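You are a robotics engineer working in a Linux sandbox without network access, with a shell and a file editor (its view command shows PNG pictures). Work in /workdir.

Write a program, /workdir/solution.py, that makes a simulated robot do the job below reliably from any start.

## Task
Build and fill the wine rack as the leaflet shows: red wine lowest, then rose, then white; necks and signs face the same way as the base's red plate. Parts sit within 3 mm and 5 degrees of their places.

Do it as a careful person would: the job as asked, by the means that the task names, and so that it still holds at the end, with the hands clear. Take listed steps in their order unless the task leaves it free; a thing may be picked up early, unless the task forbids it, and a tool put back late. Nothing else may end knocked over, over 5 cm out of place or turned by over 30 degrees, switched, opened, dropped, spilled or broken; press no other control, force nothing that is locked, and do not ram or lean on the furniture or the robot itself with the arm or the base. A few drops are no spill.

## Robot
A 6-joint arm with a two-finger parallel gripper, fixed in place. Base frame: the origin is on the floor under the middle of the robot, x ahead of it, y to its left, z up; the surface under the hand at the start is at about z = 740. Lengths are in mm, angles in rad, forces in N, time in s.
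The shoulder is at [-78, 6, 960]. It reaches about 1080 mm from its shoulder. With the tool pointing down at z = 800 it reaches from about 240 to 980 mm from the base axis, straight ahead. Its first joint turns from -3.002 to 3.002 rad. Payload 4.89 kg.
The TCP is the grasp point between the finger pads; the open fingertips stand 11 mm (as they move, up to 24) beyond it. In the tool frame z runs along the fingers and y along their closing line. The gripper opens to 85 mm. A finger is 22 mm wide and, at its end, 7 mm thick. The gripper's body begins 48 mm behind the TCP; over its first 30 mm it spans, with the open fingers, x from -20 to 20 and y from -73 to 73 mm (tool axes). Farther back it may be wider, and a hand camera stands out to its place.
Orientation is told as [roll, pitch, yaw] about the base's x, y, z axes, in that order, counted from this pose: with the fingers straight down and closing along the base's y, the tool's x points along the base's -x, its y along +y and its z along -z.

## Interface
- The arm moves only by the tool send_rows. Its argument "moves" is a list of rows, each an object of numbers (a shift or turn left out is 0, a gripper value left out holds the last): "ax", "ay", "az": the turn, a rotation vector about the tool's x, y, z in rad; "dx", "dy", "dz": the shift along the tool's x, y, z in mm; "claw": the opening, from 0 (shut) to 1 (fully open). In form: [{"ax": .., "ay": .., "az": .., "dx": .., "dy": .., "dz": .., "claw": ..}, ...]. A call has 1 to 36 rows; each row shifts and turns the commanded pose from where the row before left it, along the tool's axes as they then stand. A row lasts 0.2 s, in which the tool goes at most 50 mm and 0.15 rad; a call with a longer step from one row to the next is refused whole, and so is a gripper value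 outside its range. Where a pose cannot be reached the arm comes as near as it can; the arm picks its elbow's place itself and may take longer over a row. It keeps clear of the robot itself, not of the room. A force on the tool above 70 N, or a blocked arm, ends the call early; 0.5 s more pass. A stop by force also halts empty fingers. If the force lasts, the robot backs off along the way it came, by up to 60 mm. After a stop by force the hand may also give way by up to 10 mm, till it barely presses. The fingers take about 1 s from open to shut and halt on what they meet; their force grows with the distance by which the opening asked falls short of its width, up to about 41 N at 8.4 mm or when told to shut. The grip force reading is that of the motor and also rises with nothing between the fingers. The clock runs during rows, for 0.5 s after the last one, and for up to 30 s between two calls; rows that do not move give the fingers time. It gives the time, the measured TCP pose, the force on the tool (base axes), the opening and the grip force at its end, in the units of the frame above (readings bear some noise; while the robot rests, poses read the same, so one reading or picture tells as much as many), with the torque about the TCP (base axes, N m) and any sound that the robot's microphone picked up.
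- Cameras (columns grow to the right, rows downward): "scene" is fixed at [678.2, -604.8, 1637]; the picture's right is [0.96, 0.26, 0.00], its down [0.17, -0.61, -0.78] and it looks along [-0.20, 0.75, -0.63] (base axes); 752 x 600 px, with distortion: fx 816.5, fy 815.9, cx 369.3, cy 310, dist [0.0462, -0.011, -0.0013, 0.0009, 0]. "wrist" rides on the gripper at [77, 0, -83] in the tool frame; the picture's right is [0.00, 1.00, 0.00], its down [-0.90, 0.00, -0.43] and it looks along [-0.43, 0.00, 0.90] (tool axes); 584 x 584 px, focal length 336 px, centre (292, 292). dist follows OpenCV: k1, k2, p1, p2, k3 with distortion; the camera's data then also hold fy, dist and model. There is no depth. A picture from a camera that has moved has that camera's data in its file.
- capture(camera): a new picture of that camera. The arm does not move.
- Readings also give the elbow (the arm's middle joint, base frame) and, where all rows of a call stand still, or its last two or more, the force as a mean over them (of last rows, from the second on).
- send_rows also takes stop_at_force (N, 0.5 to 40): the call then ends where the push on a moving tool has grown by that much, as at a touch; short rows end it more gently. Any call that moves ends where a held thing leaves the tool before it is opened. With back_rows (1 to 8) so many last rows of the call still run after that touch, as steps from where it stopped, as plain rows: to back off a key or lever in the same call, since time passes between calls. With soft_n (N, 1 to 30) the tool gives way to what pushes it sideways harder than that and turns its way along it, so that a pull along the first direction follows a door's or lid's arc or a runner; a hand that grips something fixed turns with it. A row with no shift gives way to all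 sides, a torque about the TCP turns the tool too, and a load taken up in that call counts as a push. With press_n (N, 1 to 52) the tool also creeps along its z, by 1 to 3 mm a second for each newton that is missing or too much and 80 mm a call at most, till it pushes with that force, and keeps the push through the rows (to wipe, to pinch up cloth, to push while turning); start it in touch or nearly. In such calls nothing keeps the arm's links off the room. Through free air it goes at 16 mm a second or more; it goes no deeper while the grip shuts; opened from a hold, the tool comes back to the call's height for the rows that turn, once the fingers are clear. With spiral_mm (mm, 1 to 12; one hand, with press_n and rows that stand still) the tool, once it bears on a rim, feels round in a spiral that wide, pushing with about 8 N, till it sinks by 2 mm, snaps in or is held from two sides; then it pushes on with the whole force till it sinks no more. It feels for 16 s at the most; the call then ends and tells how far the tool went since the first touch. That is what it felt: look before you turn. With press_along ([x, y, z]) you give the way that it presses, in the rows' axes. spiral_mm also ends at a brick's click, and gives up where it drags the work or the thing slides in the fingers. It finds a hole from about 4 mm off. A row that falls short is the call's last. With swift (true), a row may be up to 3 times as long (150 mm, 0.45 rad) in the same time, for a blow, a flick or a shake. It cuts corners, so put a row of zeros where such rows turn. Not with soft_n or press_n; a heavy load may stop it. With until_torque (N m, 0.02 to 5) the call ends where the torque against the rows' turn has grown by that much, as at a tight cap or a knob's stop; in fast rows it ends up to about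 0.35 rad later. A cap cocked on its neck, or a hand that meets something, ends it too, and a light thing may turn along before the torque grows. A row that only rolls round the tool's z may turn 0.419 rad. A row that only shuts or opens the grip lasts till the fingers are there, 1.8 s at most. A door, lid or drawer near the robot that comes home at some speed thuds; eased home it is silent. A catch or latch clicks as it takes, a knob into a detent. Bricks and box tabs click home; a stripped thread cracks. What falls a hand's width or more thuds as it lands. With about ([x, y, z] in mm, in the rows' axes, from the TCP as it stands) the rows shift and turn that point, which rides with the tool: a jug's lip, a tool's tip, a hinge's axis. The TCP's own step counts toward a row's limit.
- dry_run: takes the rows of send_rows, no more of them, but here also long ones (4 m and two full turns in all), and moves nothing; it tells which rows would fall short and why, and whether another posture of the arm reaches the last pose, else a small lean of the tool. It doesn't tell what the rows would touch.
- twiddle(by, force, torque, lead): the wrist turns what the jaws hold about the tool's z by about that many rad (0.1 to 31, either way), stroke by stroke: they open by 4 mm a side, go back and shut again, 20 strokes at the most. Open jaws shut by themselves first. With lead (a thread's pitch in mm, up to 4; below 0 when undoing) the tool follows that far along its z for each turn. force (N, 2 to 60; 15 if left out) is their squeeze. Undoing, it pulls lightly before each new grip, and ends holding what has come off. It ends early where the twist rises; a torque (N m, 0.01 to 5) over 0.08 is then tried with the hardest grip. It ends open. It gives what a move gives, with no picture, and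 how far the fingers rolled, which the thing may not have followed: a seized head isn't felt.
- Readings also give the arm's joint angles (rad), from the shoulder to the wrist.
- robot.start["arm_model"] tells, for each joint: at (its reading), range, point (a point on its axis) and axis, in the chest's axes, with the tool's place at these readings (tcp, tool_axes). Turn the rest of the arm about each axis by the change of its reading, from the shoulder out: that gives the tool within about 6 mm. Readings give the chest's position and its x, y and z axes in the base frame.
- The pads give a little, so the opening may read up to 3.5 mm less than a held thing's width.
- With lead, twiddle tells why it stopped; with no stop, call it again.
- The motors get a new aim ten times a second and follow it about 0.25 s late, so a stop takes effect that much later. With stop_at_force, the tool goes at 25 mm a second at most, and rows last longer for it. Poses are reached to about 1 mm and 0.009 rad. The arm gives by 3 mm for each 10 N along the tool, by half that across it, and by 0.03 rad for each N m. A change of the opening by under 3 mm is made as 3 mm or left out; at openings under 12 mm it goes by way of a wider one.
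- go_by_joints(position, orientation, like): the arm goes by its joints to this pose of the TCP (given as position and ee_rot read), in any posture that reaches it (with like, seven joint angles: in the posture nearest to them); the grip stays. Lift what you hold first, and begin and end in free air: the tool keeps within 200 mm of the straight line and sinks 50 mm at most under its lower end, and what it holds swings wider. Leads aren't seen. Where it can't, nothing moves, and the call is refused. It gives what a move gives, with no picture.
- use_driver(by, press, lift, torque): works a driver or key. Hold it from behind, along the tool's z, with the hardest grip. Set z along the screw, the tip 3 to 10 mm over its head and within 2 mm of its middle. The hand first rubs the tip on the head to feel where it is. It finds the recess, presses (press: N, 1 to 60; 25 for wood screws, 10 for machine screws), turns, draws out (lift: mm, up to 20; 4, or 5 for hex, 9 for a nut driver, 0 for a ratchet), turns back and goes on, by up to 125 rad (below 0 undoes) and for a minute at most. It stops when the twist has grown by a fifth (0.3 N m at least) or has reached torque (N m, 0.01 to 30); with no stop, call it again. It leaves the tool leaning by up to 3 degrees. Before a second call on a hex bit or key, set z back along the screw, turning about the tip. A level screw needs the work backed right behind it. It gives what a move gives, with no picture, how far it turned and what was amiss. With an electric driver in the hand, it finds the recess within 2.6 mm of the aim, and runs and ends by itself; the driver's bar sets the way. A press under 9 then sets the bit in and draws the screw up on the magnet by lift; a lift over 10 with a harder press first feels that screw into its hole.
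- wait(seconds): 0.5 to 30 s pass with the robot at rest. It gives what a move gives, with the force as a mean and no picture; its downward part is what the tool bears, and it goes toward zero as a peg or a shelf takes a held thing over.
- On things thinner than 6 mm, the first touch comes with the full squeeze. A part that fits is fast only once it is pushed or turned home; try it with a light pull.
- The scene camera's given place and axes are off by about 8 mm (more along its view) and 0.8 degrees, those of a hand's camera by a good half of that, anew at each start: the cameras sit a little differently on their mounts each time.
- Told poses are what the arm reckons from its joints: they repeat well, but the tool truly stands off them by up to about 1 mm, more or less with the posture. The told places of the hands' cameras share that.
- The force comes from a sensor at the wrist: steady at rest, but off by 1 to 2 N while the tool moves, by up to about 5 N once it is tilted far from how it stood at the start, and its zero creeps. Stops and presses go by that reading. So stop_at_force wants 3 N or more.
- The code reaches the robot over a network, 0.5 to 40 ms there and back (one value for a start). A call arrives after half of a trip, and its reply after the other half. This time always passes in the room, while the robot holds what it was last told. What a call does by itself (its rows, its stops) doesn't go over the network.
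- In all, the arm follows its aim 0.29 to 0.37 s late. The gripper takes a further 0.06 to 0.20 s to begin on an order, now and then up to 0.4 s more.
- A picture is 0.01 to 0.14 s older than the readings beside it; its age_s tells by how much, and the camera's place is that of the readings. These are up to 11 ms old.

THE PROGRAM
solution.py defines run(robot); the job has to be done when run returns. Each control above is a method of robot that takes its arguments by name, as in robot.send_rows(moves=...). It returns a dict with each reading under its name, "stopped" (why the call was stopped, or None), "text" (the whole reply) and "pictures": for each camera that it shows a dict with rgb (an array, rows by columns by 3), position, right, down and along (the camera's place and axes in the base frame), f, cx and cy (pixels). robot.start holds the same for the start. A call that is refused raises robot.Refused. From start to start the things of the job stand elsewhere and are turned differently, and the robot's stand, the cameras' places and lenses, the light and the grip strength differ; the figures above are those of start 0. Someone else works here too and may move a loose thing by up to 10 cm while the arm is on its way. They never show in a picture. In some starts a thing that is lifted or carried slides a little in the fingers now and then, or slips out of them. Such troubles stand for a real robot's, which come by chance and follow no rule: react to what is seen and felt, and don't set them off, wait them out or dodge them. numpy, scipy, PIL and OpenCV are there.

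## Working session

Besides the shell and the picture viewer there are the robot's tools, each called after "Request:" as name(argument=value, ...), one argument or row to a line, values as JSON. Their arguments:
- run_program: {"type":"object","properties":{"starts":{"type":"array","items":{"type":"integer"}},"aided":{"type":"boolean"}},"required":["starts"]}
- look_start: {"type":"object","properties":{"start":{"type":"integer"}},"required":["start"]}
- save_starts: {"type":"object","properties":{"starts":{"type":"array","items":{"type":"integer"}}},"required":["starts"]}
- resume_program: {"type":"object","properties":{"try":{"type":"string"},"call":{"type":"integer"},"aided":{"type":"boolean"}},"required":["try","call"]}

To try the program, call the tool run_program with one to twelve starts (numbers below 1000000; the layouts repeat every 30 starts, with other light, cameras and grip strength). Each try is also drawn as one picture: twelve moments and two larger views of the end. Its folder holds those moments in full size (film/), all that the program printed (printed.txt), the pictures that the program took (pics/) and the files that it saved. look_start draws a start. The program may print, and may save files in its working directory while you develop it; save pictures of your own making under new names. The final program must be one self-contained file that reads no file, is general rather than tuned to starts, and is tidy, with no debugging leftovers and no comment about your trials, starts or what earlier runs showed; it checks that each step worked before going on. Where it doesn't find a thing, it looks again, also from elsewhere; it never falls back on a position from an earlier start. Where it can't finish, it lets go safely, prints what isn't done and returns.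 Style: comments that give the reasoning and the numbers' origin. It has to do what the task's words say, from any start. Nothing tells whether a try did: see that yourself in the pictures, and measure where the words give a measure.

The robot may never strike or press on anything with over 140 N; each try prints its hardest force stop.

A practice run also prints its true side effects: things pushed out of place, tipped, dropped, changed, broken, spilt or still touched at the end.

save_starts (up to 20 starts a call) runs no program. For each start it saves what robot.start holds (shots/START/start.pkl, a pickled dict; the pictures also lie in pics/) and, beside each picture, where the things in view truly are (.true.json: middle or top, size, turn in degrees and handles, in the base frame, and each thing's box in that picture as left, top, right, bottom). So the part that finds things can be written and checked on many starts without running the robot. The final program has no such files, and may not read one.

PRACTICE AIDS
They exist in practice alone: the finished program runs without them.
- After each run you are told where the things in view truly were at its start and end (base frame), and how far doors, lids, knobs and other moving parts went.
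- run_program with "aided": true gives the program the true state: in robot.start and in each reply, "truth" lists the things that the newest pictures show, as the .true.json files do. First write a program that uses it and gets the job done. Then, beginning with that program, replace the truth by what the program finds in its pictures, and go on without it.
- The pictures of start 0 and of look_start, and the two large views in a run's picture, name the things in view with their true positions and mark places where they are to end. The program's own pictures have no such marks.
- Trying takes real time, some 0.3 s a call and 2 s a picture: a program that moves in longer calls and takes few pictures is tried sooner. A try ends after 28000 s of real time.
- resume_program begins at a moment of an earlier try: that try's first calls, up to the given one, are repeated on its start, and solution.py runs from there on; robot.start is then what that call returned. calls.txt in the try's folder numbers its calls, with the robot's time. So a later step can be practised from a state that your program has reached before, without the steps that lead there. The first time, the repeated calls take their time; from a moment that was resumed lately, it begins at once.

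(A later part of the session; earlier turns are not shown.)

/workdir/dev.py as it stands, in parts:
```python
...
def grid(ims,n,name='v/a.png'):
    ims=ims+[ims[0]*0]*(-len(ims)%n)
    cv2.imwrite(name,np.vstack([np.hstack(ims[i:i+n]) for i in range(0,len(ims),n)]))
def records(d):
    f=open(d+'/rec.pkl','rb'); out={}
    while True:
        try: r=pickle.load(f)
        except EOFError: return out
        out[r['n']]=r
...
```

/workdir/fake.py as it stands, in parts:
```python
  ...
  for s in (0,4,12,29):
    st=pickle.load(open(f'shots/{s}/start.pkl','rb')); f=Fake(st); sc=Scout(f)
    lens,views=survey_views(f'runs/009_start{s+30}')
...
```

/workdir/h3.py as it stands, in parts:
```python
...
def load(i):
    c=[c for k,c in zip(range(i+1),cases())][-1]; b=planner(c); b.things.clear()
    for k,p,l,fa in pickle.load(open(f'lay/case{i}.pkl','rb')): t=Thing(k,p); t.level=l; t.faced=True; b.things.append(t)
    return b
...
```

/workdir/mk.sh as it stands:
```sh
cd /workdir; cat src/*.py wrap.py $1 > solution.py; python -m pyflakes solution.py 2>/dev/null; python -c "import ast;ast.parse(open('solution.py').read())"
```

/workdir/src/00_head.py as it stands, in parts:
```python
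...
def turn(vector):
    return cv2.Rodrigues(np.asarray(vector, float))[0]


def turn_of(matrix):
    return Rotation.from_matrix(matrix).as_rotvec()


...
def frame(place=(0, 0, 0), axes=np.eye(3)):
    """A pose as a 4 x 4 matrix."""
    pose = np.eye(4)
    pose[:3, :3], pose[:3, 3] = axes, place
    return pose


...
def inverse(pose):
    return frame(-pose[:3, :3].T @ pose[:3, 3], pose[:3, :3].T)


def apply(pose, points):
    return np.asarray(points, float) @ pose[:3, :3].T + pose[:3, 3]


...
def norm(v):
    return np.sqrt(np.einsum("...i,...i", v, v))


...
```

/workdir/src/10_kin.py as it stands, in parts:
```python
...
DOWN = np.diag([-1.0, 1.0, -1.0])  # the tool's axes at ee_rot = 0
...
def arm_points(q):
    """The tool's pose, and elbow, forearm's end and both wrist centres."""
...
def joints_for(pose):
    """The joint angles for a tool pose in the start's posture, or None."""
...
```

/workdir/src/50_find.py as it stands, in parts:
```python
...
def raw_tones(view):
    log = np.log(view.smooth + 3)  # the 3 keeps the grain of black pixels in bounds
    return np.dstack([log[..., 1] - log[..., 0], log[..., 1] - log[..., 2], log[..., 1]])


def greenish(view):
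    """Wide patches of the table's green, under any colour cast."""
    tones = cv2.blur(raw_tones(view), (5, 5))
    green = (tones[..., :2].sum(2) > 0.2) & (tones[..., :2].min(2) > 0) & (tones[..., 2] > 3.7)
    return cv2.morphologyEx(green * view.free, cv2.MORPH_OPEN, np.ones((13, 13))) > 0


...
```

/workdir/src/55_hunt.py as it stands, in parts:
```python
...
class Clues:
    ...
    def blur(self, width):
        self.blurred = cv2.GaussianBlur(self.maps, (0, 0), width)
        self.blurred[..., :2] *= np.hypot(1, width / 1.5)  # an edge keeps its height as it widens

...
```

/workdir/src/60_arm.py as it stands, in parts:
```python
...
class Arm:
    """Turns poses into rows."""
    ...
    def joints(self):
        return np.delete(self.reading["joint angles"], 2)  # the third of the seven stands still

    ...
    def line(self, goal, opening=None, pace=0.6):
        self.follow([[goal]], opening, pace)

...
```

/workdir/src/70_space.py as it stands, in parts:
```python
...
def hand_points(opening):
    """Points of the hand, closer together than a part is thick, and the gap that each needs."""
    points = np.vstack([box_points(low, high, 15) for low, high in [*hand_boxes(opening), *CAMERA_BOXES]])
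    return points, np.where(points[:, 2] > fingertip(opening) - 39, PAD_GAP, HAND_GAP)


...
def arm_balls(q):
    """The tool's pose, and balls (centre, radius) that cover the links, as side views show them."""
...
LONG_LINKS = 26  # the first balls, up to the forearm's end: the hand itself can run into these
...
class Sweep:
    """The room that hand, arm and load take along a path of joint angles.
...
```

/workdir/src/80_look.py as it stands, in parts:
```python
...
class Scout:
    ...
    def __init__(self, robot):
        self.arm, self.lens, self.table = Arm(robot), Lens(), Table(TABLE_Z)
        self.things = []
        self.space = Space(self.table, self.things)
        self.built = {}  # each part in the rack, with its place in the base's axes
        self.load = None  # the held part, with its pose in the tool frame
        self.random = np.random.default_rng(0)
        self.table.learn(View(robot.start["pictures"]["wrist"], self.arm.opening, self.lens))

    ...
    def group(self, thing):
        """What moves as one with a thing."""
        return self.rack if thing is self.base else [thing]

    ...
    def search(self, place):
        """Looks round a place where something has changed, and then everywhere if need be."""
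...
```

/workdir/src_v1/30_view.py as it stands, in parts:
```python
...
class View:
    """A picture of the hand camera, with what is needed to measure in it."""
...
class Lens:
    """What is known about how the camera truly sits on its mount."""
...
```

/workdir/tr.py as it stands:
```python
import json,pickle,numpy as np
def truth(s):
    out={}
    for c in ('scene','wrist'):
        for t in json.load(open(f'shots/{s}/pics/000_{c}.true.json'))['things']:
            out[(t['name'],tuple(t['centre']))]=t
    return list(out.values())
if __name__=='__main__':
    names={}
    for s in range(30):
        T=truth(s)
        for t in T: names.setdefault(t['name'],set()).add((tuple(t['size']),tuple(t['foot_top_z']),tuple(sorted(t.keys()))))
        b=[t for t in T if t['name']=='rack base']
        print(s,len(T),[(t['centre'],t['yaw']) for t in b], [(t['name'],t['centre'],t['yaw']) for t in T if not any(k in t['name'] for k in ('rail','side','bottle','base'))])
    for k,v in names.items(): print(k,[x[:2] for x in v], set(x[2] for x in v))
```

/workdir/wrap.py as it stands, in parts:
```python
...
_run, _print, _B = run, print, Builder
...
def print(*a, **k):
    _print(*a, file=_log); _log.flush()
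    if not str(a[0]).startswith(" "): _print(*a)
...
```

```bash
cd /workdir && grep -A22 "   short" runs/018_start3/log.txt | head -30 | cut -c1-400; grep -A22 "   short" runs/018_start8/log.txt | head -30 | cut -c1-400; cat > q.py <<'E'
from dev import *
for d in ['runs/018_start3','runs/018_start8','runs/018_start114']:
  R=records(d)
  for n,r in R.items():
    if r['name']=='send_rows' and ('short' in r['reading']['text'] or 'meet' in r['reading']['text']):
        print(d[-3:],n,np.delete(r['reading']['joint angles'],2),r['reading']['position'],[l for l in r['reading']['text'].split('\n') if 'meet' in l or 'short' in l][0][:200])
E
python q.py
```

```text
   short clock: 201.2
position: [763.6, 336.2, 1025.9]
ee_rot: [-0.005, -1.05, -0.852]
contact_force: [0.6, -0.8, -1.2]
ft_torque: [-0.09, 0.12, -0.02]
gripper_width: 74.3
grasp_force: 0.1
joint angles: [0.539, 0.737, 0.0, 1.248, 2.278, 2.595, 1.229]
elbow: [301.0, 152.8, 1275.2]
out of reach, approached as far as the arm can: row 11 (row 11: the arm would meet the robot's body; short by 6.0 mm and 0.035 rad)
joints allow a turn about the tool's z of: [1.745, -2.967]
chest position: [0.1, 0.3, 959.9]
chest axes: [[1.0, 0.0002, 0.0], [-0.0002, 1.0, 0.0], [0.0, 0.0, 1.0]] [[ -0.308   0.754   0.58  761.548]
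 [  0.354   0.656  -0.666 340.149]
 [ -0.883   0.     -0.469 869.313]
 [  0.      0.      0.      1.   ]]
Setback: the arm fell short of its aim.
   at 3 [ 764.  336. 1026.] 74.3
 == 3 red wine True t 201 cost 4.29 0.4 [-0.  1.  0.]
  # 96
   locate red wine 1 0.72 81.0 [0.2   0.001]
   short clock: 207.8
position: [766.1, 330.5, 1022.9]
ee_rot: [-0.003, -1.023, -0.848]
contact_force: [1.0, -1.0, -0.7]
ft_torque: [-0.04, 0.17, -0.04]
gripper_width: 74.3
grasp_force: 0.1
joint angles: [0.525, 0.728, 0.0, 1.258, 2.29, 2.564, 1.211]
elbow: [300.9, 147.9, 1276.9]
   short clock: 801.8
position: [260.7, 317.1, 1091.2]
ee_rot: [-0.002, 0.073, 2.403]
contact_force: [-0.5, 0.4, 0.0]
ft_torque: [-0.09, -0.06, -0.02]
gripper_width: 27.2
grasp_force: 0.1
joint angles: [0.691, -0.328, 0.0, 1.979, 1.663, 1.644, -1.712]
elbow: [-50.2, -82.1, 1362.1]
out of reach, approached as far as the arm can: row 3 (row 3: the arm would meet the robot's body; short by 31.0 mm and 0.105 rad)
joints allow a turn about the tool's z of: [4.712, -1.222]
chest position: [0.3, 0.0, 960.0]
chest axes: [[1.0, 0.0, 0.0], [0.0, 1.0, 0.0], [0.0, 0.0, 1.0]] [[   0.854   -0.5      0.145  217.044]
 [  -0.493   -0.866   -0.084  344.751]
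 [   0.168    0.      -0.986 1142.337]
 [   0.       0.       0.       1.   ]]
Setback: the arm fell short of its aim.
   at 18 [ 261.  317. 1091.] 27.2
 == 18 black sign True t 802 cost 2.0 0.0 [-0. -0.  1.]
  # 388
   locate black sign 1 0.97 181.0 [0.254 0.   ]
  # 390
   locate black sign 1 1.0 337.0 [0.266 0.001]
rt3 94 [0.539 0.737 1.248 2.278 2.595 1.229] [763.6, 336.2, 1025.9] out of reach, approached as far as the arm can: row 11 (row 11: the arm would meet the robot's body; short by 6.0 mm and 0.035 rad)
rt3 97 [0.525 0.728 1.258 2.29  2.564 1.211] [766.1, 330.5, 1022.9] out of reach, approached as far as the arm can: row 11 (row 11: the arm would meet the robot's body; short by 10.0 mm and 0.052 rad)
rt3 100 [0.527 0.733 1.244 2.265 2.566 1.225] [767.1, 331.2, 1022.9] out of reach, approached as far as the arm can: row 11 (row 11: the arm would meet the robot's body; short by 10.0 mm and 0.052 rad)
rt3 103 [0.527 0.733 1.243 2.262 2.566 1.23 ] [766.8, 331.4, 1023.3] out of reach, approached as far as the arm can: row 11 (row 11: the arm would meet the robot's body; short by 10.0 mm and 0.052 rad)
rt3 106 [0.529 0.738 1.225 2.222 2.571 1.26 ] [767.2, 332.3, 1023.5] out of reach, approached as far as the arm can: row 11 (row 11: the arm would meet the robot's body; short by 10.0 mm and 0.052 rad)
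rt3 109 [0.531 0.749 1.201 2.171 2.58  1.3  ] [768.0, 333.4, 1023.2] out of reach, approached as far as the arm can: row 11 (row 11: the arm would meet the robot's body; short by 3.0 mm and 0.017 rad)
rt8 386 [ 0.691 -0.328  1.979  1.663  1.644 -1.712] [260.7, 317.1, 1091.2] out of reach, approached as far as the arm can: row 3 (row 3: the arm would meet the robot's body; short by 31.0 mm and 0.105 rad)
```

```bash
cd /workdir && cat > q.py <<'E'
from dev import *
def own(q,op):
    tool,B=arm_balls(q); P,g=hand_points(round(op)); H=apply(tool,P)
    D=norm(H[:,None]-B[None,:,:3])-B[:,3]
    out=[]
    for name,a,b in (('upper',0,11),('elbow',11,15),('fore',15,27),('w1',27,33),('w2',33,38)):
        k=np.unravel_index(D[:,a:b].argmin(),D[:,a:b].shape); out.append((name,round(D[:,a:b].min()),P[k[0]].round().tolist()))
    D=norm(B[38:,None,:3]-B[None,:27,:3])-B[:27,3]-40; out.append(('w3-long',round(D.min())))
    return out
for d,n in [('runs/018_start3',94),('runs/018_start3',109),('runs/018_start8',386)]:
    R=records(d); m=n-1
    while R[m]['name']=='capture': m-=1
    r=R[m]['reading']; pose=frame(r["position"], Rotation.from_euler("xyz", r["ee_rot"]).as_matrix() @ DOWN)
    print(d,n,len(R[n]['args']['moves']))
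    for i,row in enumerate(R[n]['args']['moves']):
        pose=pose@frame([row['dx'],row['dy'],row['dz']],turn([row['ax'],row['ay'],row['az']])); q=joints_for(pose)
        if n==386 and i<8 or n!=386 and 8<i<13: print(i+1,pose[:3,3].round(),q,own(q,R[n]['reading']['gripper_width']))
E
python q.py
```

```text
runs/018_start3 94 18
10 [ 766.  333. 1024.] [0.531 0.735 1.247 2.278 2.58  1.222] [('upper', 422, [-14.0, -70.0, -95.0]), ('elbow', 390, [-14.0, -70.0, -95.0]), ('fore', 18, [-14.0, -70.0, -95.0]), ('w1', 20, [-14.0, -70.0, -95.0]), ('w2', 74, [-28.0, 6.0, -130.0]), ('w3-long', 40)]
11 [ 762.  340. 1029.] [0.55  0.742 1.249 2.293 2.628 1.228] [('upper', 418, [-14.0, -70.0, -95.0]), ('elbow', 385, [-14.0, -70.0, -95.0]), ('fore', 14, [-14.0, -70.0, -95.0]), ('w1', 15, [-14.0, -70.0, -95.0]), ('w2', 74, [-28.0, -6.0, -130.0]), ('w3-long', 37)]
12 [ 762.  340. 1016.] [0.55  0.756 1.262 2.319 2.628 1.228] [('upper', 418, [-14.0, -70.0, -95.0]), ('elbow', 385, [-14.0, -70.0, -95.0]), ('fore', 14, [-14.0, -70.0, -95.0]), ('w1', 15, [-14.0, -70.0, -95.0]), ('w2', 74, [-28.0, -6.0, -130.0]), ('w3-long', 37)]
13 [762. 340. 989.] [0.55  0.786 1.283 2.37  2.628 1.228] [('upper', 418, [-14.0, -70.0, -95.0]), ('elbow', 386, [-14.0, -70.0, -95.0]), ('fore', 14, [-14.0, -70.0, -95.0]), ('w1', 15, [-14.0, -70.0, -95.0]), ('w2', 74, [-28.0, 6.0, -130.0]), ('w3-long', 37)]
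runs/018_start3 109 19
10 [ 774.  322. 1016.] [0.502 0.74  1.195 2.151 2.512 1.292] [('upper', 424, [-14.0, -70.0, -95.0]), ('elbow', 394, [-14.0, -70.0, -95.0]), ('fore', 27, [-14.0, -70.0, -95.0]), ('w1', 29, [-14.0, -70.0, -95.0]), ('w2', 74, [-28.0, -6.0, -130.0]), ('w3-long', 44)]
11 [ 768.  335. 1025.] [0.536 0.753 1.197 2.17  2.597 1.31 ] [('upper', 419, [-14.0, -70.0, -95.0]), ('elbow', 388, [-14.0, -70.0, -95.0]), ('fore', 18, [-14.0, -70.0, -95.0]), ('w1', 20, [-14.0, -70.0, -95.0]), ('w2', 74, [-28.0, -6.0, -130.0]), ('w3-long', 39)]
12 [ 764.  343. 1029.] [0.553 0.759 1.197 2.179 2.639 1.318] [('upper', 416, [-14.0, -70.0, -95.0]), ('elbow', 384, [-14.0, -70.0, -95.0]), ('fore', 14, [-14.0, -70.0, -95.0]), ('w1', 16, [-14.0, -70.0, -95.0]), ('w2', 74, [-28.0, -6.0, -130.0]), ('w3-long', 37)]
13 [ 764.  343. 1016.] [0.553 0.773 1.21  2.205 2.639 1.318] [('upper', 416, [-14.0, -70.0, -95.0]), ('elbow', 384, [-14.0, -70.0, -95.0]), ('fore', 14, [-14.0, -70.0, -95.0]), ('w1', 16, [-14.0, -70.0, -95.0]), ('w2', 74, [-28.0, 6.0, -130.0]), ('w3-long', 37)]
runs/018_start8 386 6
1 [ 281.  300. 1066.] [ 0.585 -0.334  2.044  1.713  1.594 -1.698] [('upper', 273, [-14.0, 46.0, -19.0]), ('elbow', 412, [-14.0, 59.0, -95.0]), ('fore', 109, [98.0, 20.0, -124.0]), ('w1', 98, [-28.0, 17.0, -130.0]), ('w2', 73, [-28.0, 17.0, -130.0]), ('w3-long', 84)]
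2 [ 267.  313. 1084.] [ 0.661 -0.329  1.995  1.675  1.629 -1.706] [('upper', 283, [-14.0, 46.0, -19.0]), ('elbow', 408, [-14.0, 59.0, -95.0]), ('fore', 105, [98.0, 20.0, -124.0]), ('w1', 98, [-28.0, 17.0, -130.0]), ('w2', 73, [-28.0, 17.0, -130.0]), ('w3-long', 84)]
3 [ 243.  330. 1113.] [ 0.777 -0.321  1.922  1.618  1.683 -1.716] [('upper', 299, [-14.0, 46.0, -19.0]), ('elbow', 401, [-14.0, 59.0, -95.0]), ('fore', 101, [98.0, 20.0, -124.0]), ('w1', 97, [-28.0, 17.0, -130.0]), ('w2', 73, [-28.0, 17.0, -130.0]), ('w3-long', 84)]
4 [ 226.  340. 1132.] [ 0.854 -0.316  1.873  1.58   1.719 -1.724] [('upper', 307, [-14.0, 46.0, -19.0]), ('elbow', 395, [-14.0, 59.0, -95.0]), ('fore', 98, [98.0, 20.0, -124.0]), ('w1', 97, [-28.0, 17.0, -130.0]), ('w2', 73, [-28.0, 17.0, -130.0]), ('w3-long', 83)]
5 [ 217.  345. 1142.] [ 0.893 -0.313  1.848  1.561  1.737 -1.727] [('upper', 312, [-14.0, 46.0, -19.0]), ('elbow', 393, [-14.0, 59.0, -95.0]), ('fore', 96, [98.0, 20.0, -124.0]), ('w1', 96, [98.0, 20.0, -124.0]), ('w2', 73, [-28.0, 17.0, -130.0]), ('w3-long', 83)]
6 [ 217.  345. 1142.] [ 0.893 -0.313  1.848  1.561  1.737 -1.727] [('upper', 312, [-14.0, 46.0, -19.0]), ('elbow', 393, [-14.0, 59.0, -95.0]), ('fore', 96, [98.0, 20.0, -124.0]), ('w1', 96, [98.0, 20.0, -124.0]), ('w2', 73, [-28.0, 17.0, -130.0]), ('w3-long', 83)]
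```

```bash
cd /workdir && cat > q.py <<'E'
from dev import *
import glob,os
ok=[];bad=[]
for d in sorted(glob.glob('runs/01[2-8]_*')):
    if not os.path.exists(d+'/rec.pkl'): continue
    try: R=records(d)
    except Exception as e: continue
    last=None
    for n,r in R.items():
        if 'reading' not in r: continue
        if last is not None and r['name']=='send_rows' and not r['reading']['stopped']:
            pose=frame(last["position"], Rotation.from_euler("xyz", last["ee_rot"]).as_matrix() @ DOWN)
            txt=r['reading']['text']; line=[l for l in txt.split('\n') if 'out of reach' in l]
            if line: print(d,n,line[0][48:200])
            import re
            k=int(re.search(r'row (\d+)',line[0]).group(1)) if line else 99
            for i,row in enumerate(r['args']['moves']):
                pose=pose@frame([row.get(x,0) for x in('dx','dy','dz')],turn([row.get(x,0) for x in('ax','ay','az')])); q=joints_for(pose)
                if q is not None and i+1<=k: (ok if i+1<k else bad).append(q)
        last=r['reading']
ok=np.array(ok); print(len(ok)); print(np.array(bad))
for a in np.arange(-1.5,2.6,.2):
    m=ok[(ok[:,0]>=a)&(ok[:,0]<a+.2)]
    if len(m): print(round(a,1),len(m),'min q1',m[:,1].min().round(2),'q4',m[:,4].min().round(2),m[:,4].max().round(2))
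pickle.dump(ok,open('okq.pkl','wb'))
E
python q.py; cat start0/pics/000_scene.json | head -c 600
```

```text
runs/018_start3 94 row 11 (row 11: the arm would meet the robot's body; short by 6.0 mm and 0.035 rad)
runs/018_start3 97 row 11 (row 11: the arm would meet the robot's body; short by 10.0 mm and 0.052 rad)
runs/018_start3 100 row 11 (row 11: the arm would meet the robot's body; short by 10.0 mm and 0.052 rad)
runs/018_start3 103 row 11 (row 11: the arm would meet the robot's body; short by 10.0 mm and 0.052 rad)
runs/018_start3 106 row 11 (row 11: the arm would meet the robot's body; short by 10.0 mm and 0.052 rad)
runs/018_start3 109 row 11 (row 11: the arm would meet the robot's body; short by 3.0 mm and 0.017 rad)
runs/018_start8 386 row 3 (row 3: the arm would meet the robot's body; short by 31.0 mm and 0.105 rad)
18542
[[ 0.55   0.742  1.249  2.293  2.628  1.228]
 [ 0.55   0.741  1.251  2.296  2.627  1.226]
 [ 0.55   0.742  1.249  2.292  2.628  1.229]
 [ 0.551  0.744  1.242  2.275  2.63   1.242]
 [ 0.551  0.748  1.23   2.25   2.633  1.262]
 [ 0.536  0.753  1.197  2.17   2.597  1.31 ]
 [ 0.777 -0.321  1.922  1.618  1.683 -1.716]]
-0.9 13 min q1 -0.05 q4 0.66 0.7
-0.7 83 min q1 -0.04 q4 0.6 1.57
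-0.5 233 min q1 -0.02 q4 0.64 1.58
-0.3 509 min q1 -0.08 q4 0.53 1.69
-0.1 1481 min q1 -0.26 q4 0.54 1.75
0.1 2262 min q1 -0.41 q4 0.59 2.19
0.3 2968 min q1 -0.41 q4 0.65 2.53
0.5 4064 min q1 -0.35 q4 0.8 2.64
0.7 2290 min q1 -0.31 q4 1.17 2.63
0.9 1702 min q1 -0.16 q4 1.3 2.6
1.1 1971 min q1 -0.12 q4 1.41 2.44
1.3 753 min q1 -0.12 q4 1.52 1.99
1.5 190 min q1 0.05 q4 1.52 2.03
1.7 23 min q1 0.43 q4 1.57 1.57
{"position": [678.2, -604.8, 1637.0], "right": [0.965, 0.2622, 0.0], "down": [0.1655, -0.609, -0.7757], "along": [-0.2034, 0.7485, -0.6311], "f": 816.5, "cx": 369.3, "cy": 310.0, "fy": 815.9, "dist": [0.0462, -0.011, -0.0013, 0.0009, 0], "model": "radial", "age_s": 0.028}
```

View /workdir/runs/018_start8/film.png

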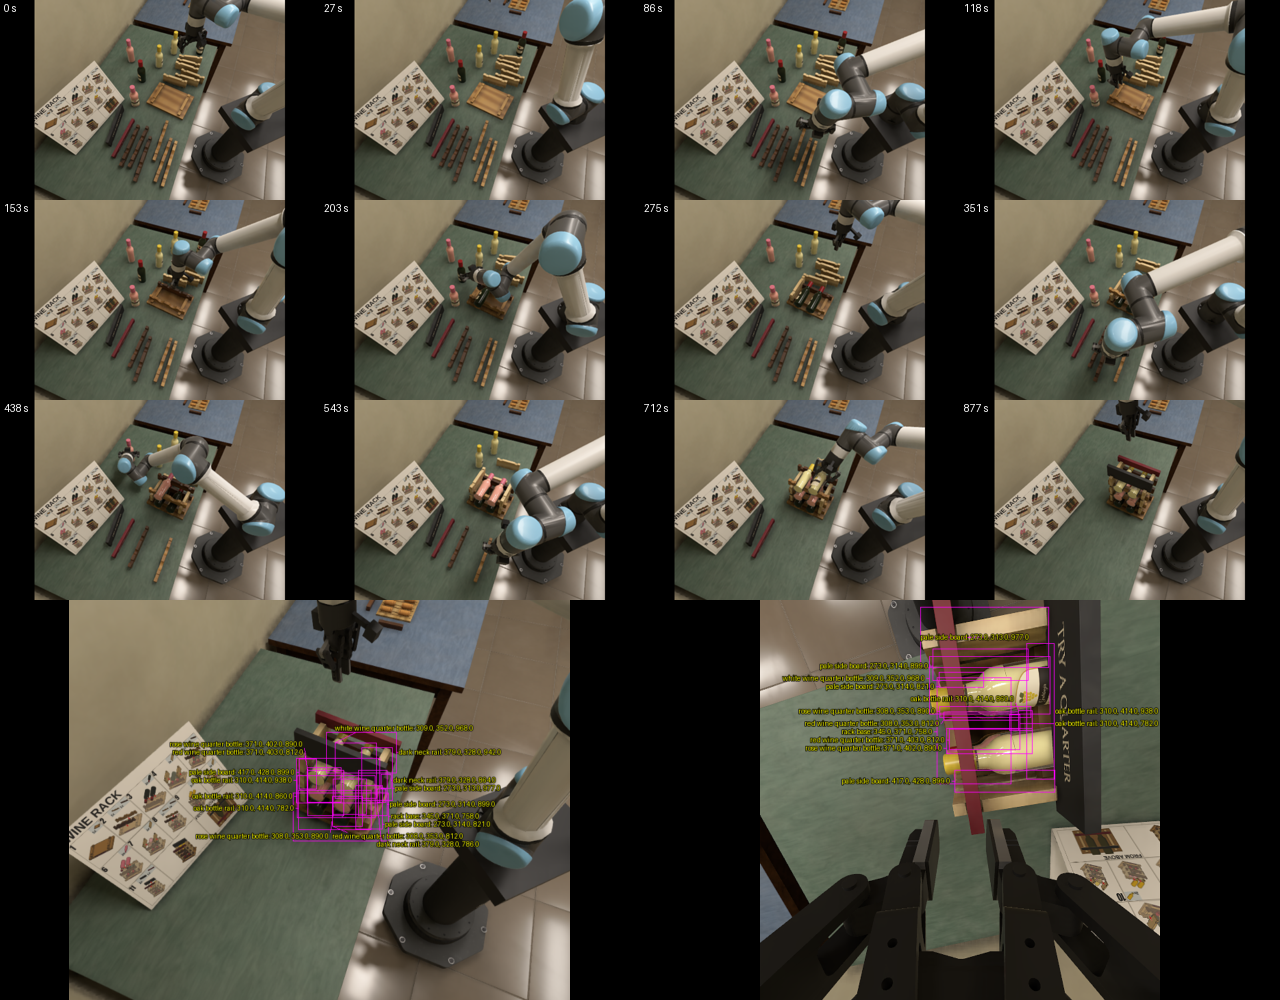

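```bash
cd /workdir && cat > x5.py <<'E'

import re
def run(robot):
    arm=Arm(robot)
    def dry(qs):
        ps=[arm.pose]+[arm_points(q)[0] for q in qs]; rows=[]
        for a,b in zip(ps,ps[1:]):
            s=inverse(a)@b; rows.append(dict(zip(("dx","dy","dz","ax","ay","az"),map(float,[*s[:3,3],*turn_of(s[:3,:3])]))))
        try: t=robot.dry_run(moves=rows)["text"]
        except robot.Refused as e: return None,str(e)
        m=re.search(r"row (\d+)",t)
        return (int(m.group(1))-1 if m else None),t
    q=arm.joints.copy(); first=True
    for q0 in np.arange(-1.4,2.7,0.2):
        a=np.array([q0,0.2,1.5,1.7,1.57,0]); lead=list(np.linspace(q,a,10)[1:])
        qs=lead+[np.array([q0,q1,1.5,q1+1.5,1.57,0]) for q1 in np.arange(0.15,-0.9,-0.04)]
        k,t=dry(qs)
        _print(round(q0,1), None if k is None else (k,qs[k][:2].round(2)), t[:200] if first or (k is not None and "body" not in t) else ""); first=False
    for q3 in (-0.5,0.5,1.0,1.5,2.0,2.5,3.0,3.5):
      out=[]
      for q5 in (-3,-2.3,-1.57,-.8,0,.8,1.57,2.3):
        a=np.array([1.5,0.5,1.3,q3,1.57,q5]); lead=list(np.linspace(q,a,10)[1:])
        qs=lead+[np.array([1.5,0.5,1.3,q3,q4,q5]) for q4 in np.arange(1.62,2.9,0.05)]
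        k,t=dry(qs); out.append(None if k is None else (round(qs[k][4],2) if k>8 else "L%d"%k))
      _print(q3,out)
E
sh mk.sh x5.py
```

```text
(no output)
```

Request:
run_program(
  starts=[8],
)

```text
start 8: the program ran to its end; ended at 0 s after 85 calls; force stops 0; side effects: none; picture: runs/019_start8/film.png
truly, at the start (base frame, mm): rack base middle [345.0, 371.0, 758.0], turned 38.0 degrees; dark neck rail middle [74.0, 660.0, 762.0], turned -42.0 degrees; oak bottle rail middle [-2.0, 543.0, 758.0], turned -43.0 degrees; red wine quarter bottle middle [571.0, 476.0, 834.0], turned 171.0 degrees; red wine quarter bottle middle [639.0, -13.0, 834.0], turned -152.0 degrees; pale side board middle [458.0, 286.0, 773.0], turned 43.0 degrees; pale side board middle [432.0, 211.0, 773.0], turned 45.0 degrees; dark neck rail middle [142.0, 658.0, 762.0], turned -45.0 degrees; oak bottle rail middle [28.0, 564.0, 758.0], turned -45.0 degrees; rose wine quarter bottle middle [772.0, 482.0, 834.0], turned 82.0 degrees; rose wine quarter bottle middle [412.0, 583.0, 834.0], turned -101.0 degrees; pale side board middle [444.0, 164.0, 773.0], turned 39.0 degrees; pale side board middle [521.0, 165.0, 773.0], turned 42.0 degrees; dark neck rail middle [168.0, 700.0, 762.0], turned 137.0 degrees; oak bottle rail middle [127.0, 535.0, 758.0], turned 138.0 degrees; white wine quarter bottle middle [717.0, 165.0, 834.0], turned 118.0 degrees
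truly, at the end (base frame, mm): rack base middle [345.0, 371.0, 758.0], turned 38.0 degrees; dark neck rail middle [74.0, 660.0, 762.0], turned -42.0 degrees; oak bottle rail middle [-2.0, 543.0, 758.0], turned -43.0 degrees; red wine quarter bottle middle [571.0, 476.0, 834.0], turned 171.0 degrees; red wine quarter bottle middle [639.0, -13.0, 834.0], turned -152.0 degrees; pale side board middle [458.0, 286.0, 773.0], turned 43.0 degrees; pale side board middle [432.0, 211.0, 773.0], turned 45.0 degrees; dark neck rail middle [142.0, 658.0, 762.0], turned -45.0 degrees; oak bottle rail middle [28.0, 564.0, 758.0], turned -45.0 degrees; rose wine quarter bottle middle [772.0, 482.0, 834.0], turned 82.0 degrees; rose wine quarter bottle middle [412.0, 583.0, 834.0], turned -101.0 degrees; pale side board middle [444.0, 164.0, 773.0], turned 39.0 degrees; pale side board middle [521.0, 165.0, 773.0], turned 42.0 degrees; dark neck rail middle [168.0, 700.0, 762.0], turned 137.0 degrees; oak bottle rail middle [127.0, 535.0, 758.0], turned 138.0 degrees; white wine quarter bottle middle [717.0, 165.0, 834.0], turned 118.0 degrees
-1.4 (21, array([-1.4 , -0.33])) would fall short: row 22, 23, 24, 25, 26, 27, 28, 29, 30, 31, 32, 33, 34, 35, 36 (row 22: the arm would meet the robot's body; short by 25.0 mm and 0.0 rad; another posture of the arm reaches the last
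-1.2 None 
-1.0 None 
-0.8 None 
-0.6 None 
-0.4 None 
-0.2 None 
-0.0 (34, array([-0.  , -0.85])) 
0.2 (33, array([ 0.2 , -0.81])) 
0.4 (32, array([ 0.4 , -0.77])) 
0.6 (23, array([ 0.6 , -0.41])) 
0.8 (21, array([ 0.8 , -0.33])) 
1.0 (20, array([ 1.  , -0.29])) 
1.2 (21, array([ 1.2 , -0.33])) 
1.4 (19, array([ 1.4 , -0.25])) 
1.6 (17, array([ 1.6 , -0.17])) 
1.8 (15, array([ 1.8 , -0.09])) 
2.0 (13, array([ 2.  , -0.01])) 
2.2 (8, array([2.2, 0.2])) 
2.4 (8, array([2.4, 0.2])) 
2.6 (7, array([2.34, 0.16])) 
-0.5 [1.67, 1.82, 1.92, 1.77, 1.67, 1.82, 1.92, 1.77]
0.5 [None, 2.62, 2.62, None, None, 2.62, 2.62, None]
1.0 [None, 2.67, 2.77, None, None, 2.67, 2.77, None]
1.5 [None, 2.62, 2.72, None, None, 2.62, 2.72, None]
2.0 [None, 2.57, 2.67, None, None, 2.57, 2.67, None]
2.5 [None, 2.57, 2.67, None, None, 2.57, 2.67, None]
3.0 [None, 2.57, 2.67, None, None, 2.57, 2.67, None]
3.5 [None, 2.67, 2.72, None, None, 2.67, 2.72, None]
```

```bash
cd /workdir && cat > q.py <<'E'
from dev import *
def own(q,op=85):
    s=Sweep([q],op); links=s.balls[:,None,:LONG_LINKS]
    return round((norm(s.hand[:, ::13, None] - links[..., :3]) - links[..., 3]).min()),round((norm(s.hand[:, :, None] - links[..., :3]) - links[..., 3]).min())
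T={-0.5:[1.67, 1.82, 1.92, 1.77, 1.67, 1.82, 1.92, 1.77],
0.5:[None, 2.62, 2.62, None, None, 2.62, 2.62, None],
1.0:[None, 2.67, 2.77, None, None, 2.67, 2.77, None],
2.0:[None, 2.57, 2.67, None, None, 2.57, 2.67, None],
3.5:[None, 2.67, 2.72, None, None, 2.67, 2.72, None]}
for q3,l in T.items():
    print(q3,[own(np.array([1.5,.5,1.3,q3,q4-.025,q5])) for q4,q5 in zip(l,(-3,-2.3,-1.57,-.8,0,.8,1.57,2.3)) if q4])
ok=pickle.load(open('okq.pkl','rb')); print(ok.min(0),ok.max(0)); print(np.percentile(ok[:,3],[.1,1,5]),np.percentile(ok[:,4],[95,99,99.9]))
E
python q.py
```

```text
-0.5 [(0, 0), (5, 3), (-14, -31), (3, -11), (6, 1), (3, 0), (-7, -10), (11, 6)]
0.5 [(22, 13), (19, 12), (32, 14), (21, 12)]
1.0 [(35, 27), (27, 19), (44, 28), (27, 19)]
2.0 [(63, 52), (56, 51), (70, 52), (60, 51)]
3.5 [(34, 27), (37, 21), (42, 28), (46, 34)]
[-0.769 -0.411  0.166  0.525  0.532 -3.019] [1.863 1.389 2.517 4.163 2.635 2.991]
[0.658 0.946 1.246] [1.919 2.484 2.634]
```

Request:
save_starts(
  starts=[96,1001,1002,1003,1004,1005,1006,1007,1008,1009,1010,1011,1012,1013,1014,1015,1016,1017,1018,1019],
)

```text
shots/96: start.pkl, pics/000_scene.true.json, pics/000_wrist.true.json
shots/1001: start.pkl, pics/000_scene.true.json, pics/000_wrist.true.json
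shots/1002: start.pkl, pics/000_scene.true.json, pics/000_wrist.true.json
shots/1003: start.pkl, pics/000_scene.true.json, pics/000_wrist.true.json
shots/1004: start.pkl, pics/000_scene.true.json, pics/000_wrist.true.json
shots/1005: start.pkl, pics/000_scene.true.json, pics/000_wrist.true.json
shots/1006: start.pkl, pics/000_scene.true.json, pics/000_wrist.true.json
shots/1007: start.pkl, pics/000_scene.true.json, pics/000_wrist.true.json
shots/1008: start.pkl, pics/000_scene.true.json, pics/000_wrist.true.json
shots/1009: start.pkl, pics/000_scene.true.json, pics/000_wrist.true.json
shots/1010: start.pkl, pics/000_scene.true.json, pics/000_wrist.true.json
shots/1011: start.pkl, pics/000_scene.true.json, pics/000_wrist.true.json
shots/1012: start.pkl, pics/000_scene.true.json, pics/000_wrist.true.json
shots/1013: start.pkl, pics/000_scene.true.json, pics/000_wrist.true.json
shots/1014: start.pkl, pics/000_scene.true.json, pics/000_wrist.true.json
shots/1015: start.pkl, pics/000_scene.true.json, pics/000_wrist.true.json
shots/1016: start.pkl, pics/000_scene.true.json, pics/000_wrist.true.json
shots/1017: start.pkl, pics/000_scene.true.json, pics/000_wrist.true.json
shots/1018: start.pkl, pics/000_scene.true.json, pics/000_wrist.true.json
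shots/1019: start.pkl, pics/000_scene.true.json, pics/000_wrist.true.json
```

Request:
save_starts(
  starts=[1020,1021,1022,1023,1024,1025,1026,1027,1028,1029,1030,1031,1032,1033,1034,1035,1036,1037,1038,1039],
)

```text
shots/1020: start.pkl, pics/000_scene.true.json, pics/000_wrist.true.json
shots/1021: start.pkl, pics/000_scene.true.json, pics/000_wrist.true.json
shots/1022: start.pkl, pics/000_scene.true.json, pics/000_wrist.true.json
shots/1023: start.pkl, pics/000_scene.true.json, pics/000_wrist.true.json
shots/1024: start.pkl, pics/000_scene.true.json, pics/000_wrist.true.json
shots/1025: start.pkl, pics/000_scene.true.json, pics/000_wrist.true.json
shots/1026: start.pkl, pics/000_scene.true.json, pics/000_wrist.true.json
shots/1027: start.pkl, pics/000_scene.true.json, pics/000_wrist.true.json
shots/1028: start.pkl, pics/000_scene.true.json, pics/000_wrist.true.json
shots/1029: start.pkl, pics/000_scene.true.json, pics/000_wrist.true.json
shots/1030: start.pkl, pics/000_scene.true.json, pics/000_wrist.true.json
shots/1031: start.pkl, pics/000_scene.true.json, pics/000_wrist.true.json
shots/1032: start.pkl, pics/000_scene.true.json, pics/000_wrist.true.json
shots/1033: start.pkl, pics/000_scene.true.json, pics/000_wrist.true.json
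shots/1034: start.pkl, pics/000_scene.true.json, pics/000_wrist.true.json
shots/1035: start.pkl, pics/000_scene.true.json, pics/000_wrist.true.json
shots/1036: start.pkl, pics/000_scene.true.json, pics/000_wrist.true.json
shots/1037: start.pkl, pics/000_scene.true.json, pics/000_wrist.true.json
shots/1038: start.pkl, pics/000_scene.true.json, pics/000_wrist.true.json
shots/1039: start.pkl, pics/000_scene.true.json, pics/000_wrist.true.json
```

```bash
cd /workdir && cat > q.py <<'E'
from dev import *
import os
ims=[]
for s in sorted(map(int,os.listdir('shots'))):
    st=pickle.load(open(f'shots/{s}/start.pkl','rb')); v=View(st['pictures']['wrist'],85,Lens())
    tones=cv2.blur(raw_tones(v),(5,5))
    c=(tones[...,:2].sum(2)>0.15)&(tones[...,2]>3.2)
    c=cv2.morphologyEx(c*v.free,cv2.MORPH_OPEN,np.ones((13,13)))>0
    top=np.percentile(tones[c][:,0],90) if c.any() else 0
    g=c&(tones[...,0]>top-.12); g=cv2.morphologyEx(g*v.free,cv2.MORPH_OPEN,np.ones((13,13)))>0
    m=np.median(tones[g],0)
    print(s,np.round(np.delete(st['joint angles'],2)[:2],2),m.round(2),round(m[:2].sum(),2),round(g.mean(),2),round(greenish(v).mean(),2),end=' | ' if len(ims)%2==0 else '\n')
    im=v.rgb[:,:,::-1].copy(); cs,_=cv2.findContours(g.astype('u1'),cv2.RETR_LIST,cv2.CHAIN_APPROX_NONE); cv2.drawContours(im,cs,-1,(0,0,255),3)
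    im=cv2.resize(im,(200,200),interpolation=cv2.INTER_AREA); cv2.putText(im,str(s),(3,195),0,.6,(255,255,255),2); ims.append(im)
grid(ims,10)
E
python q.py
```

```text
0 [1.53 0.07] [0.09 0.23 4.34] 0.32 0.18 0.18 | 1 [ 1.09 -0.14] [0.15 0.18 4.6 ] 0.33 0.2 0.2
2 [0.91 0.29] [0.15 0.16 4.84] 0.3 0.27 0.27 | 3 [0.81 0.06] [0.02 0.26 4.33] 0.29 0.16 0.12
4 [ 0.38 -0.2 ] [0.13 0.21 4.55] 0.33 0.09 0.09 | 5 [ 0.29 -0.05] [0.1 0.2 4.6] 0.31 0.19 0.18
6 [ 1.12 -0.16] [0.08 0.24 4.5 ] 0.32 0.11 0.1 | 7 [ 0.16 -0.02] [0.08 0.22 4.64] 0.29 0.18 0.17
8 [ 0.29 -0.17] [0.04 0.21 4.61] 0.25 0.24 0.2 | 9 [-0.48 -0.29] [0.1  0.25 4.8 ] 0.35 0.11 0.11
10 [-0.24  0.18] [0.03 0.24 4.74] 0.27 0.14 0.12 | 11 [ 0.52 -0.02] [0.1  0.22 4.24] 0.32 0.29 0.29
12 [-0. -0.] [0.07 0.2  4.76] 0.27 0.14 0.13 | 13 [ 0.47 -0.05] [0.14 0.12 4.59] 0.26 0.22 0.21
14 [0.72 0.18] [0.1  0.19 4.54] 0.29 0.25 0.25 | 15 [-0.21 -0.  ] [0.1  0.19 4.65] 0.29 0.17 0.16
16 [ 0.27 -0.16] [0.05 0.2  4.62] 0.25 0.18 0.16 | 17 [ 0.44 -0.08] [0.14 0.17 4.69] 0.32 0.23 0.23
18 [ 0.14 -0.3 ] [0.11 0.22 4.59] 0.33 0.08 0.08 | 19 [0.66 0.08] [0.09 0.17 4.38] 0.25 0.29 0.26
20 [1.06 0.07] [0.11 0.23 4.49] 0.34 0.21 0.21 | 21 [0.74 0.05] [0.12 0.2  4.54] 0.32 0.22 0.22
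22 [0.6  0.21] [0.08 0.18 4.46] 0.26 0.3 0.28 | 23 [0.84 0.26] [0.11 0.2  4.7 ] 0.31 0.26 0.26
24 [0.47 0.01] [0.17 0.19 4.3 ] 0.37 0.2 0.21 | 25 [0.32 0.13] [0.11 0.22 4.4 ] 0.33 0.25 0.25
26 [0.05 0.17] [0.2  0.09 4.69] 0.29 0.27 0.27 | 27 [0.22 0.14] [0.09 0.2  4.56] 0.29 0.23 0.22
28 [ 0.69 -0.09] [0.08 0.22 4.54] 0.3 0.15 0.14 | 29 [0.41 0.12] [0.04 0.21 4.67] 0.25 0.31 0.26
96 [1.11 0.17] [-0.04  0.33  4.56] 0.29 0.18 0.0 | 1001 [ 0.14 -0.  ] [0.11 0.16 4.79] 0.27 0.25 0.23
1002 [1.38 0.34] [0.13 0.21 4.82] 0.34 0.14 0.15 | 1003 [ 0.33 -0.04] [0.07 0.24 4.66] 0.31 0.21 0.2
1004 [ 0.92 -0.13] [0.06 0.2  4.48] 0.26 0.15 0.13 | 1005 [0.82 0.01] [0.01 0.26 4.38] 0.26 0.15 0.1
1006 [1.3  0.08] [0.05 0.26 4.52] 0.3 0.12 0.11 | 1007 [ 0.82 -0.16] [0.12 0.21 4.55] 0.33 0.19 0.19
1008 [-0.33  0.04] [0.08 0.24 4.76] 0.32 0.08 0.08 | 1009 [ 1.16 -0.1 ] [0.16 0.17 4.43] 0.33 0.16 0.16
1010 [1.29 0.08] [0.12 0.23 4.23] 0.35 0.21 0.2 | 1011 [1.21 0.12] [0.11 0.2  4.46] 0.31 0.25 0.24
1012 [ 0.11 -0.02] [0.05 0.24 4.62] 0.29 0.24 0.22 | 1013 [1.07 0.15] [0.06 0.28 4.34] 0.35 0.19 0.19
1014 [-0.52 -0.14] [0.09 0.24 4.78] 0.33 0.02 0.02 | 1015 [0.22 0.07] [0.11 0.15 4.36] 0.26 0.23 0.21
1016 [0.27 0.19] [0.03 0.25 4.82] 0.28 0.29 0.26 | 1017 [-0.09  0.  ] [0.09 0.2  4.63] 0.29 0.16 0.16
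1018 [ 0.95 -0.15] [0.11 0.2  4.36] 0.31 0.11 0.12 | 1019 [0.25 0.07] [0.1  0.21 4.56] 0.32 0.28 0.25
1020 [0.33 0.06] [0.07 0.22 4.6 ] 0.29 0.28 0.27 | 1021 [ 0.21 -0.27] [0.1  0.2  4.52] 0.3 0.19 0.18
1022 [0.62 0.2 ] [0.05 0.21 4.62] 0.27 0.32 0.29 | 1023 [-0.29 -0.12] [0.19 0.14 4.81] 0.33 0.09 0.1
1024 [ 0.77 -0.01] [0.1  0.22 4.58] 0.32 0.13 0.13 | 1025 [ 0.72 -0.26] [0.16 0.13 4.47] 0.3 0.14 0.14
1026 [ 1.04 -0.14] [0.07 0.23 4.68] 0.3 0.07 0.06 | 1027 [1.14 0.15] [0.11 0.21 4.49] 0.32 0.15 0.15
1028 [ 0.06 -0.07] [0.09 0.2  4.8 ] 0.29 0.27 0.26 | 1029 [1.17 0.22] [0.06 0.2  4.72] 0.26 0.33 0.25
1030 [0.   0.02] [0.08 0.25 4.71] 0.33 0.21 0.19 | 1031 [1.   0.28] [0.11 0.18 4.62] 0.29 0.3 0.29
1032 [ 0.19 -0.03] [0.04 0.27 4.68] 0.32 0.14 0.14 | 1033 [0.96 0.26] [0.11 0.19 4.73] 0.3 0.26 0.26
1034 [ 0.15 -0.  ] [0.07 0.22 4.53] 0.29 0.24 0.23 | 1035 [0.07 0.02] [0.13 0.18 4.67] 0.31 0.21 0.21
1036 [0.92 0.05] [0.14 0.12 4.41] 0.25 0.18 0.17 | 1037 [-0.29 -0.  ] [0.04 0.25 4.78] 0.29 0.19 0.17
1038 [ 1.14 -0.01] [0.13 0.19 4.79] 0.32 0.09 0.09 | 1039 [ 0.65 -0.08] [0.07 0.25 4.53] 0.32 0.25 0.24
```

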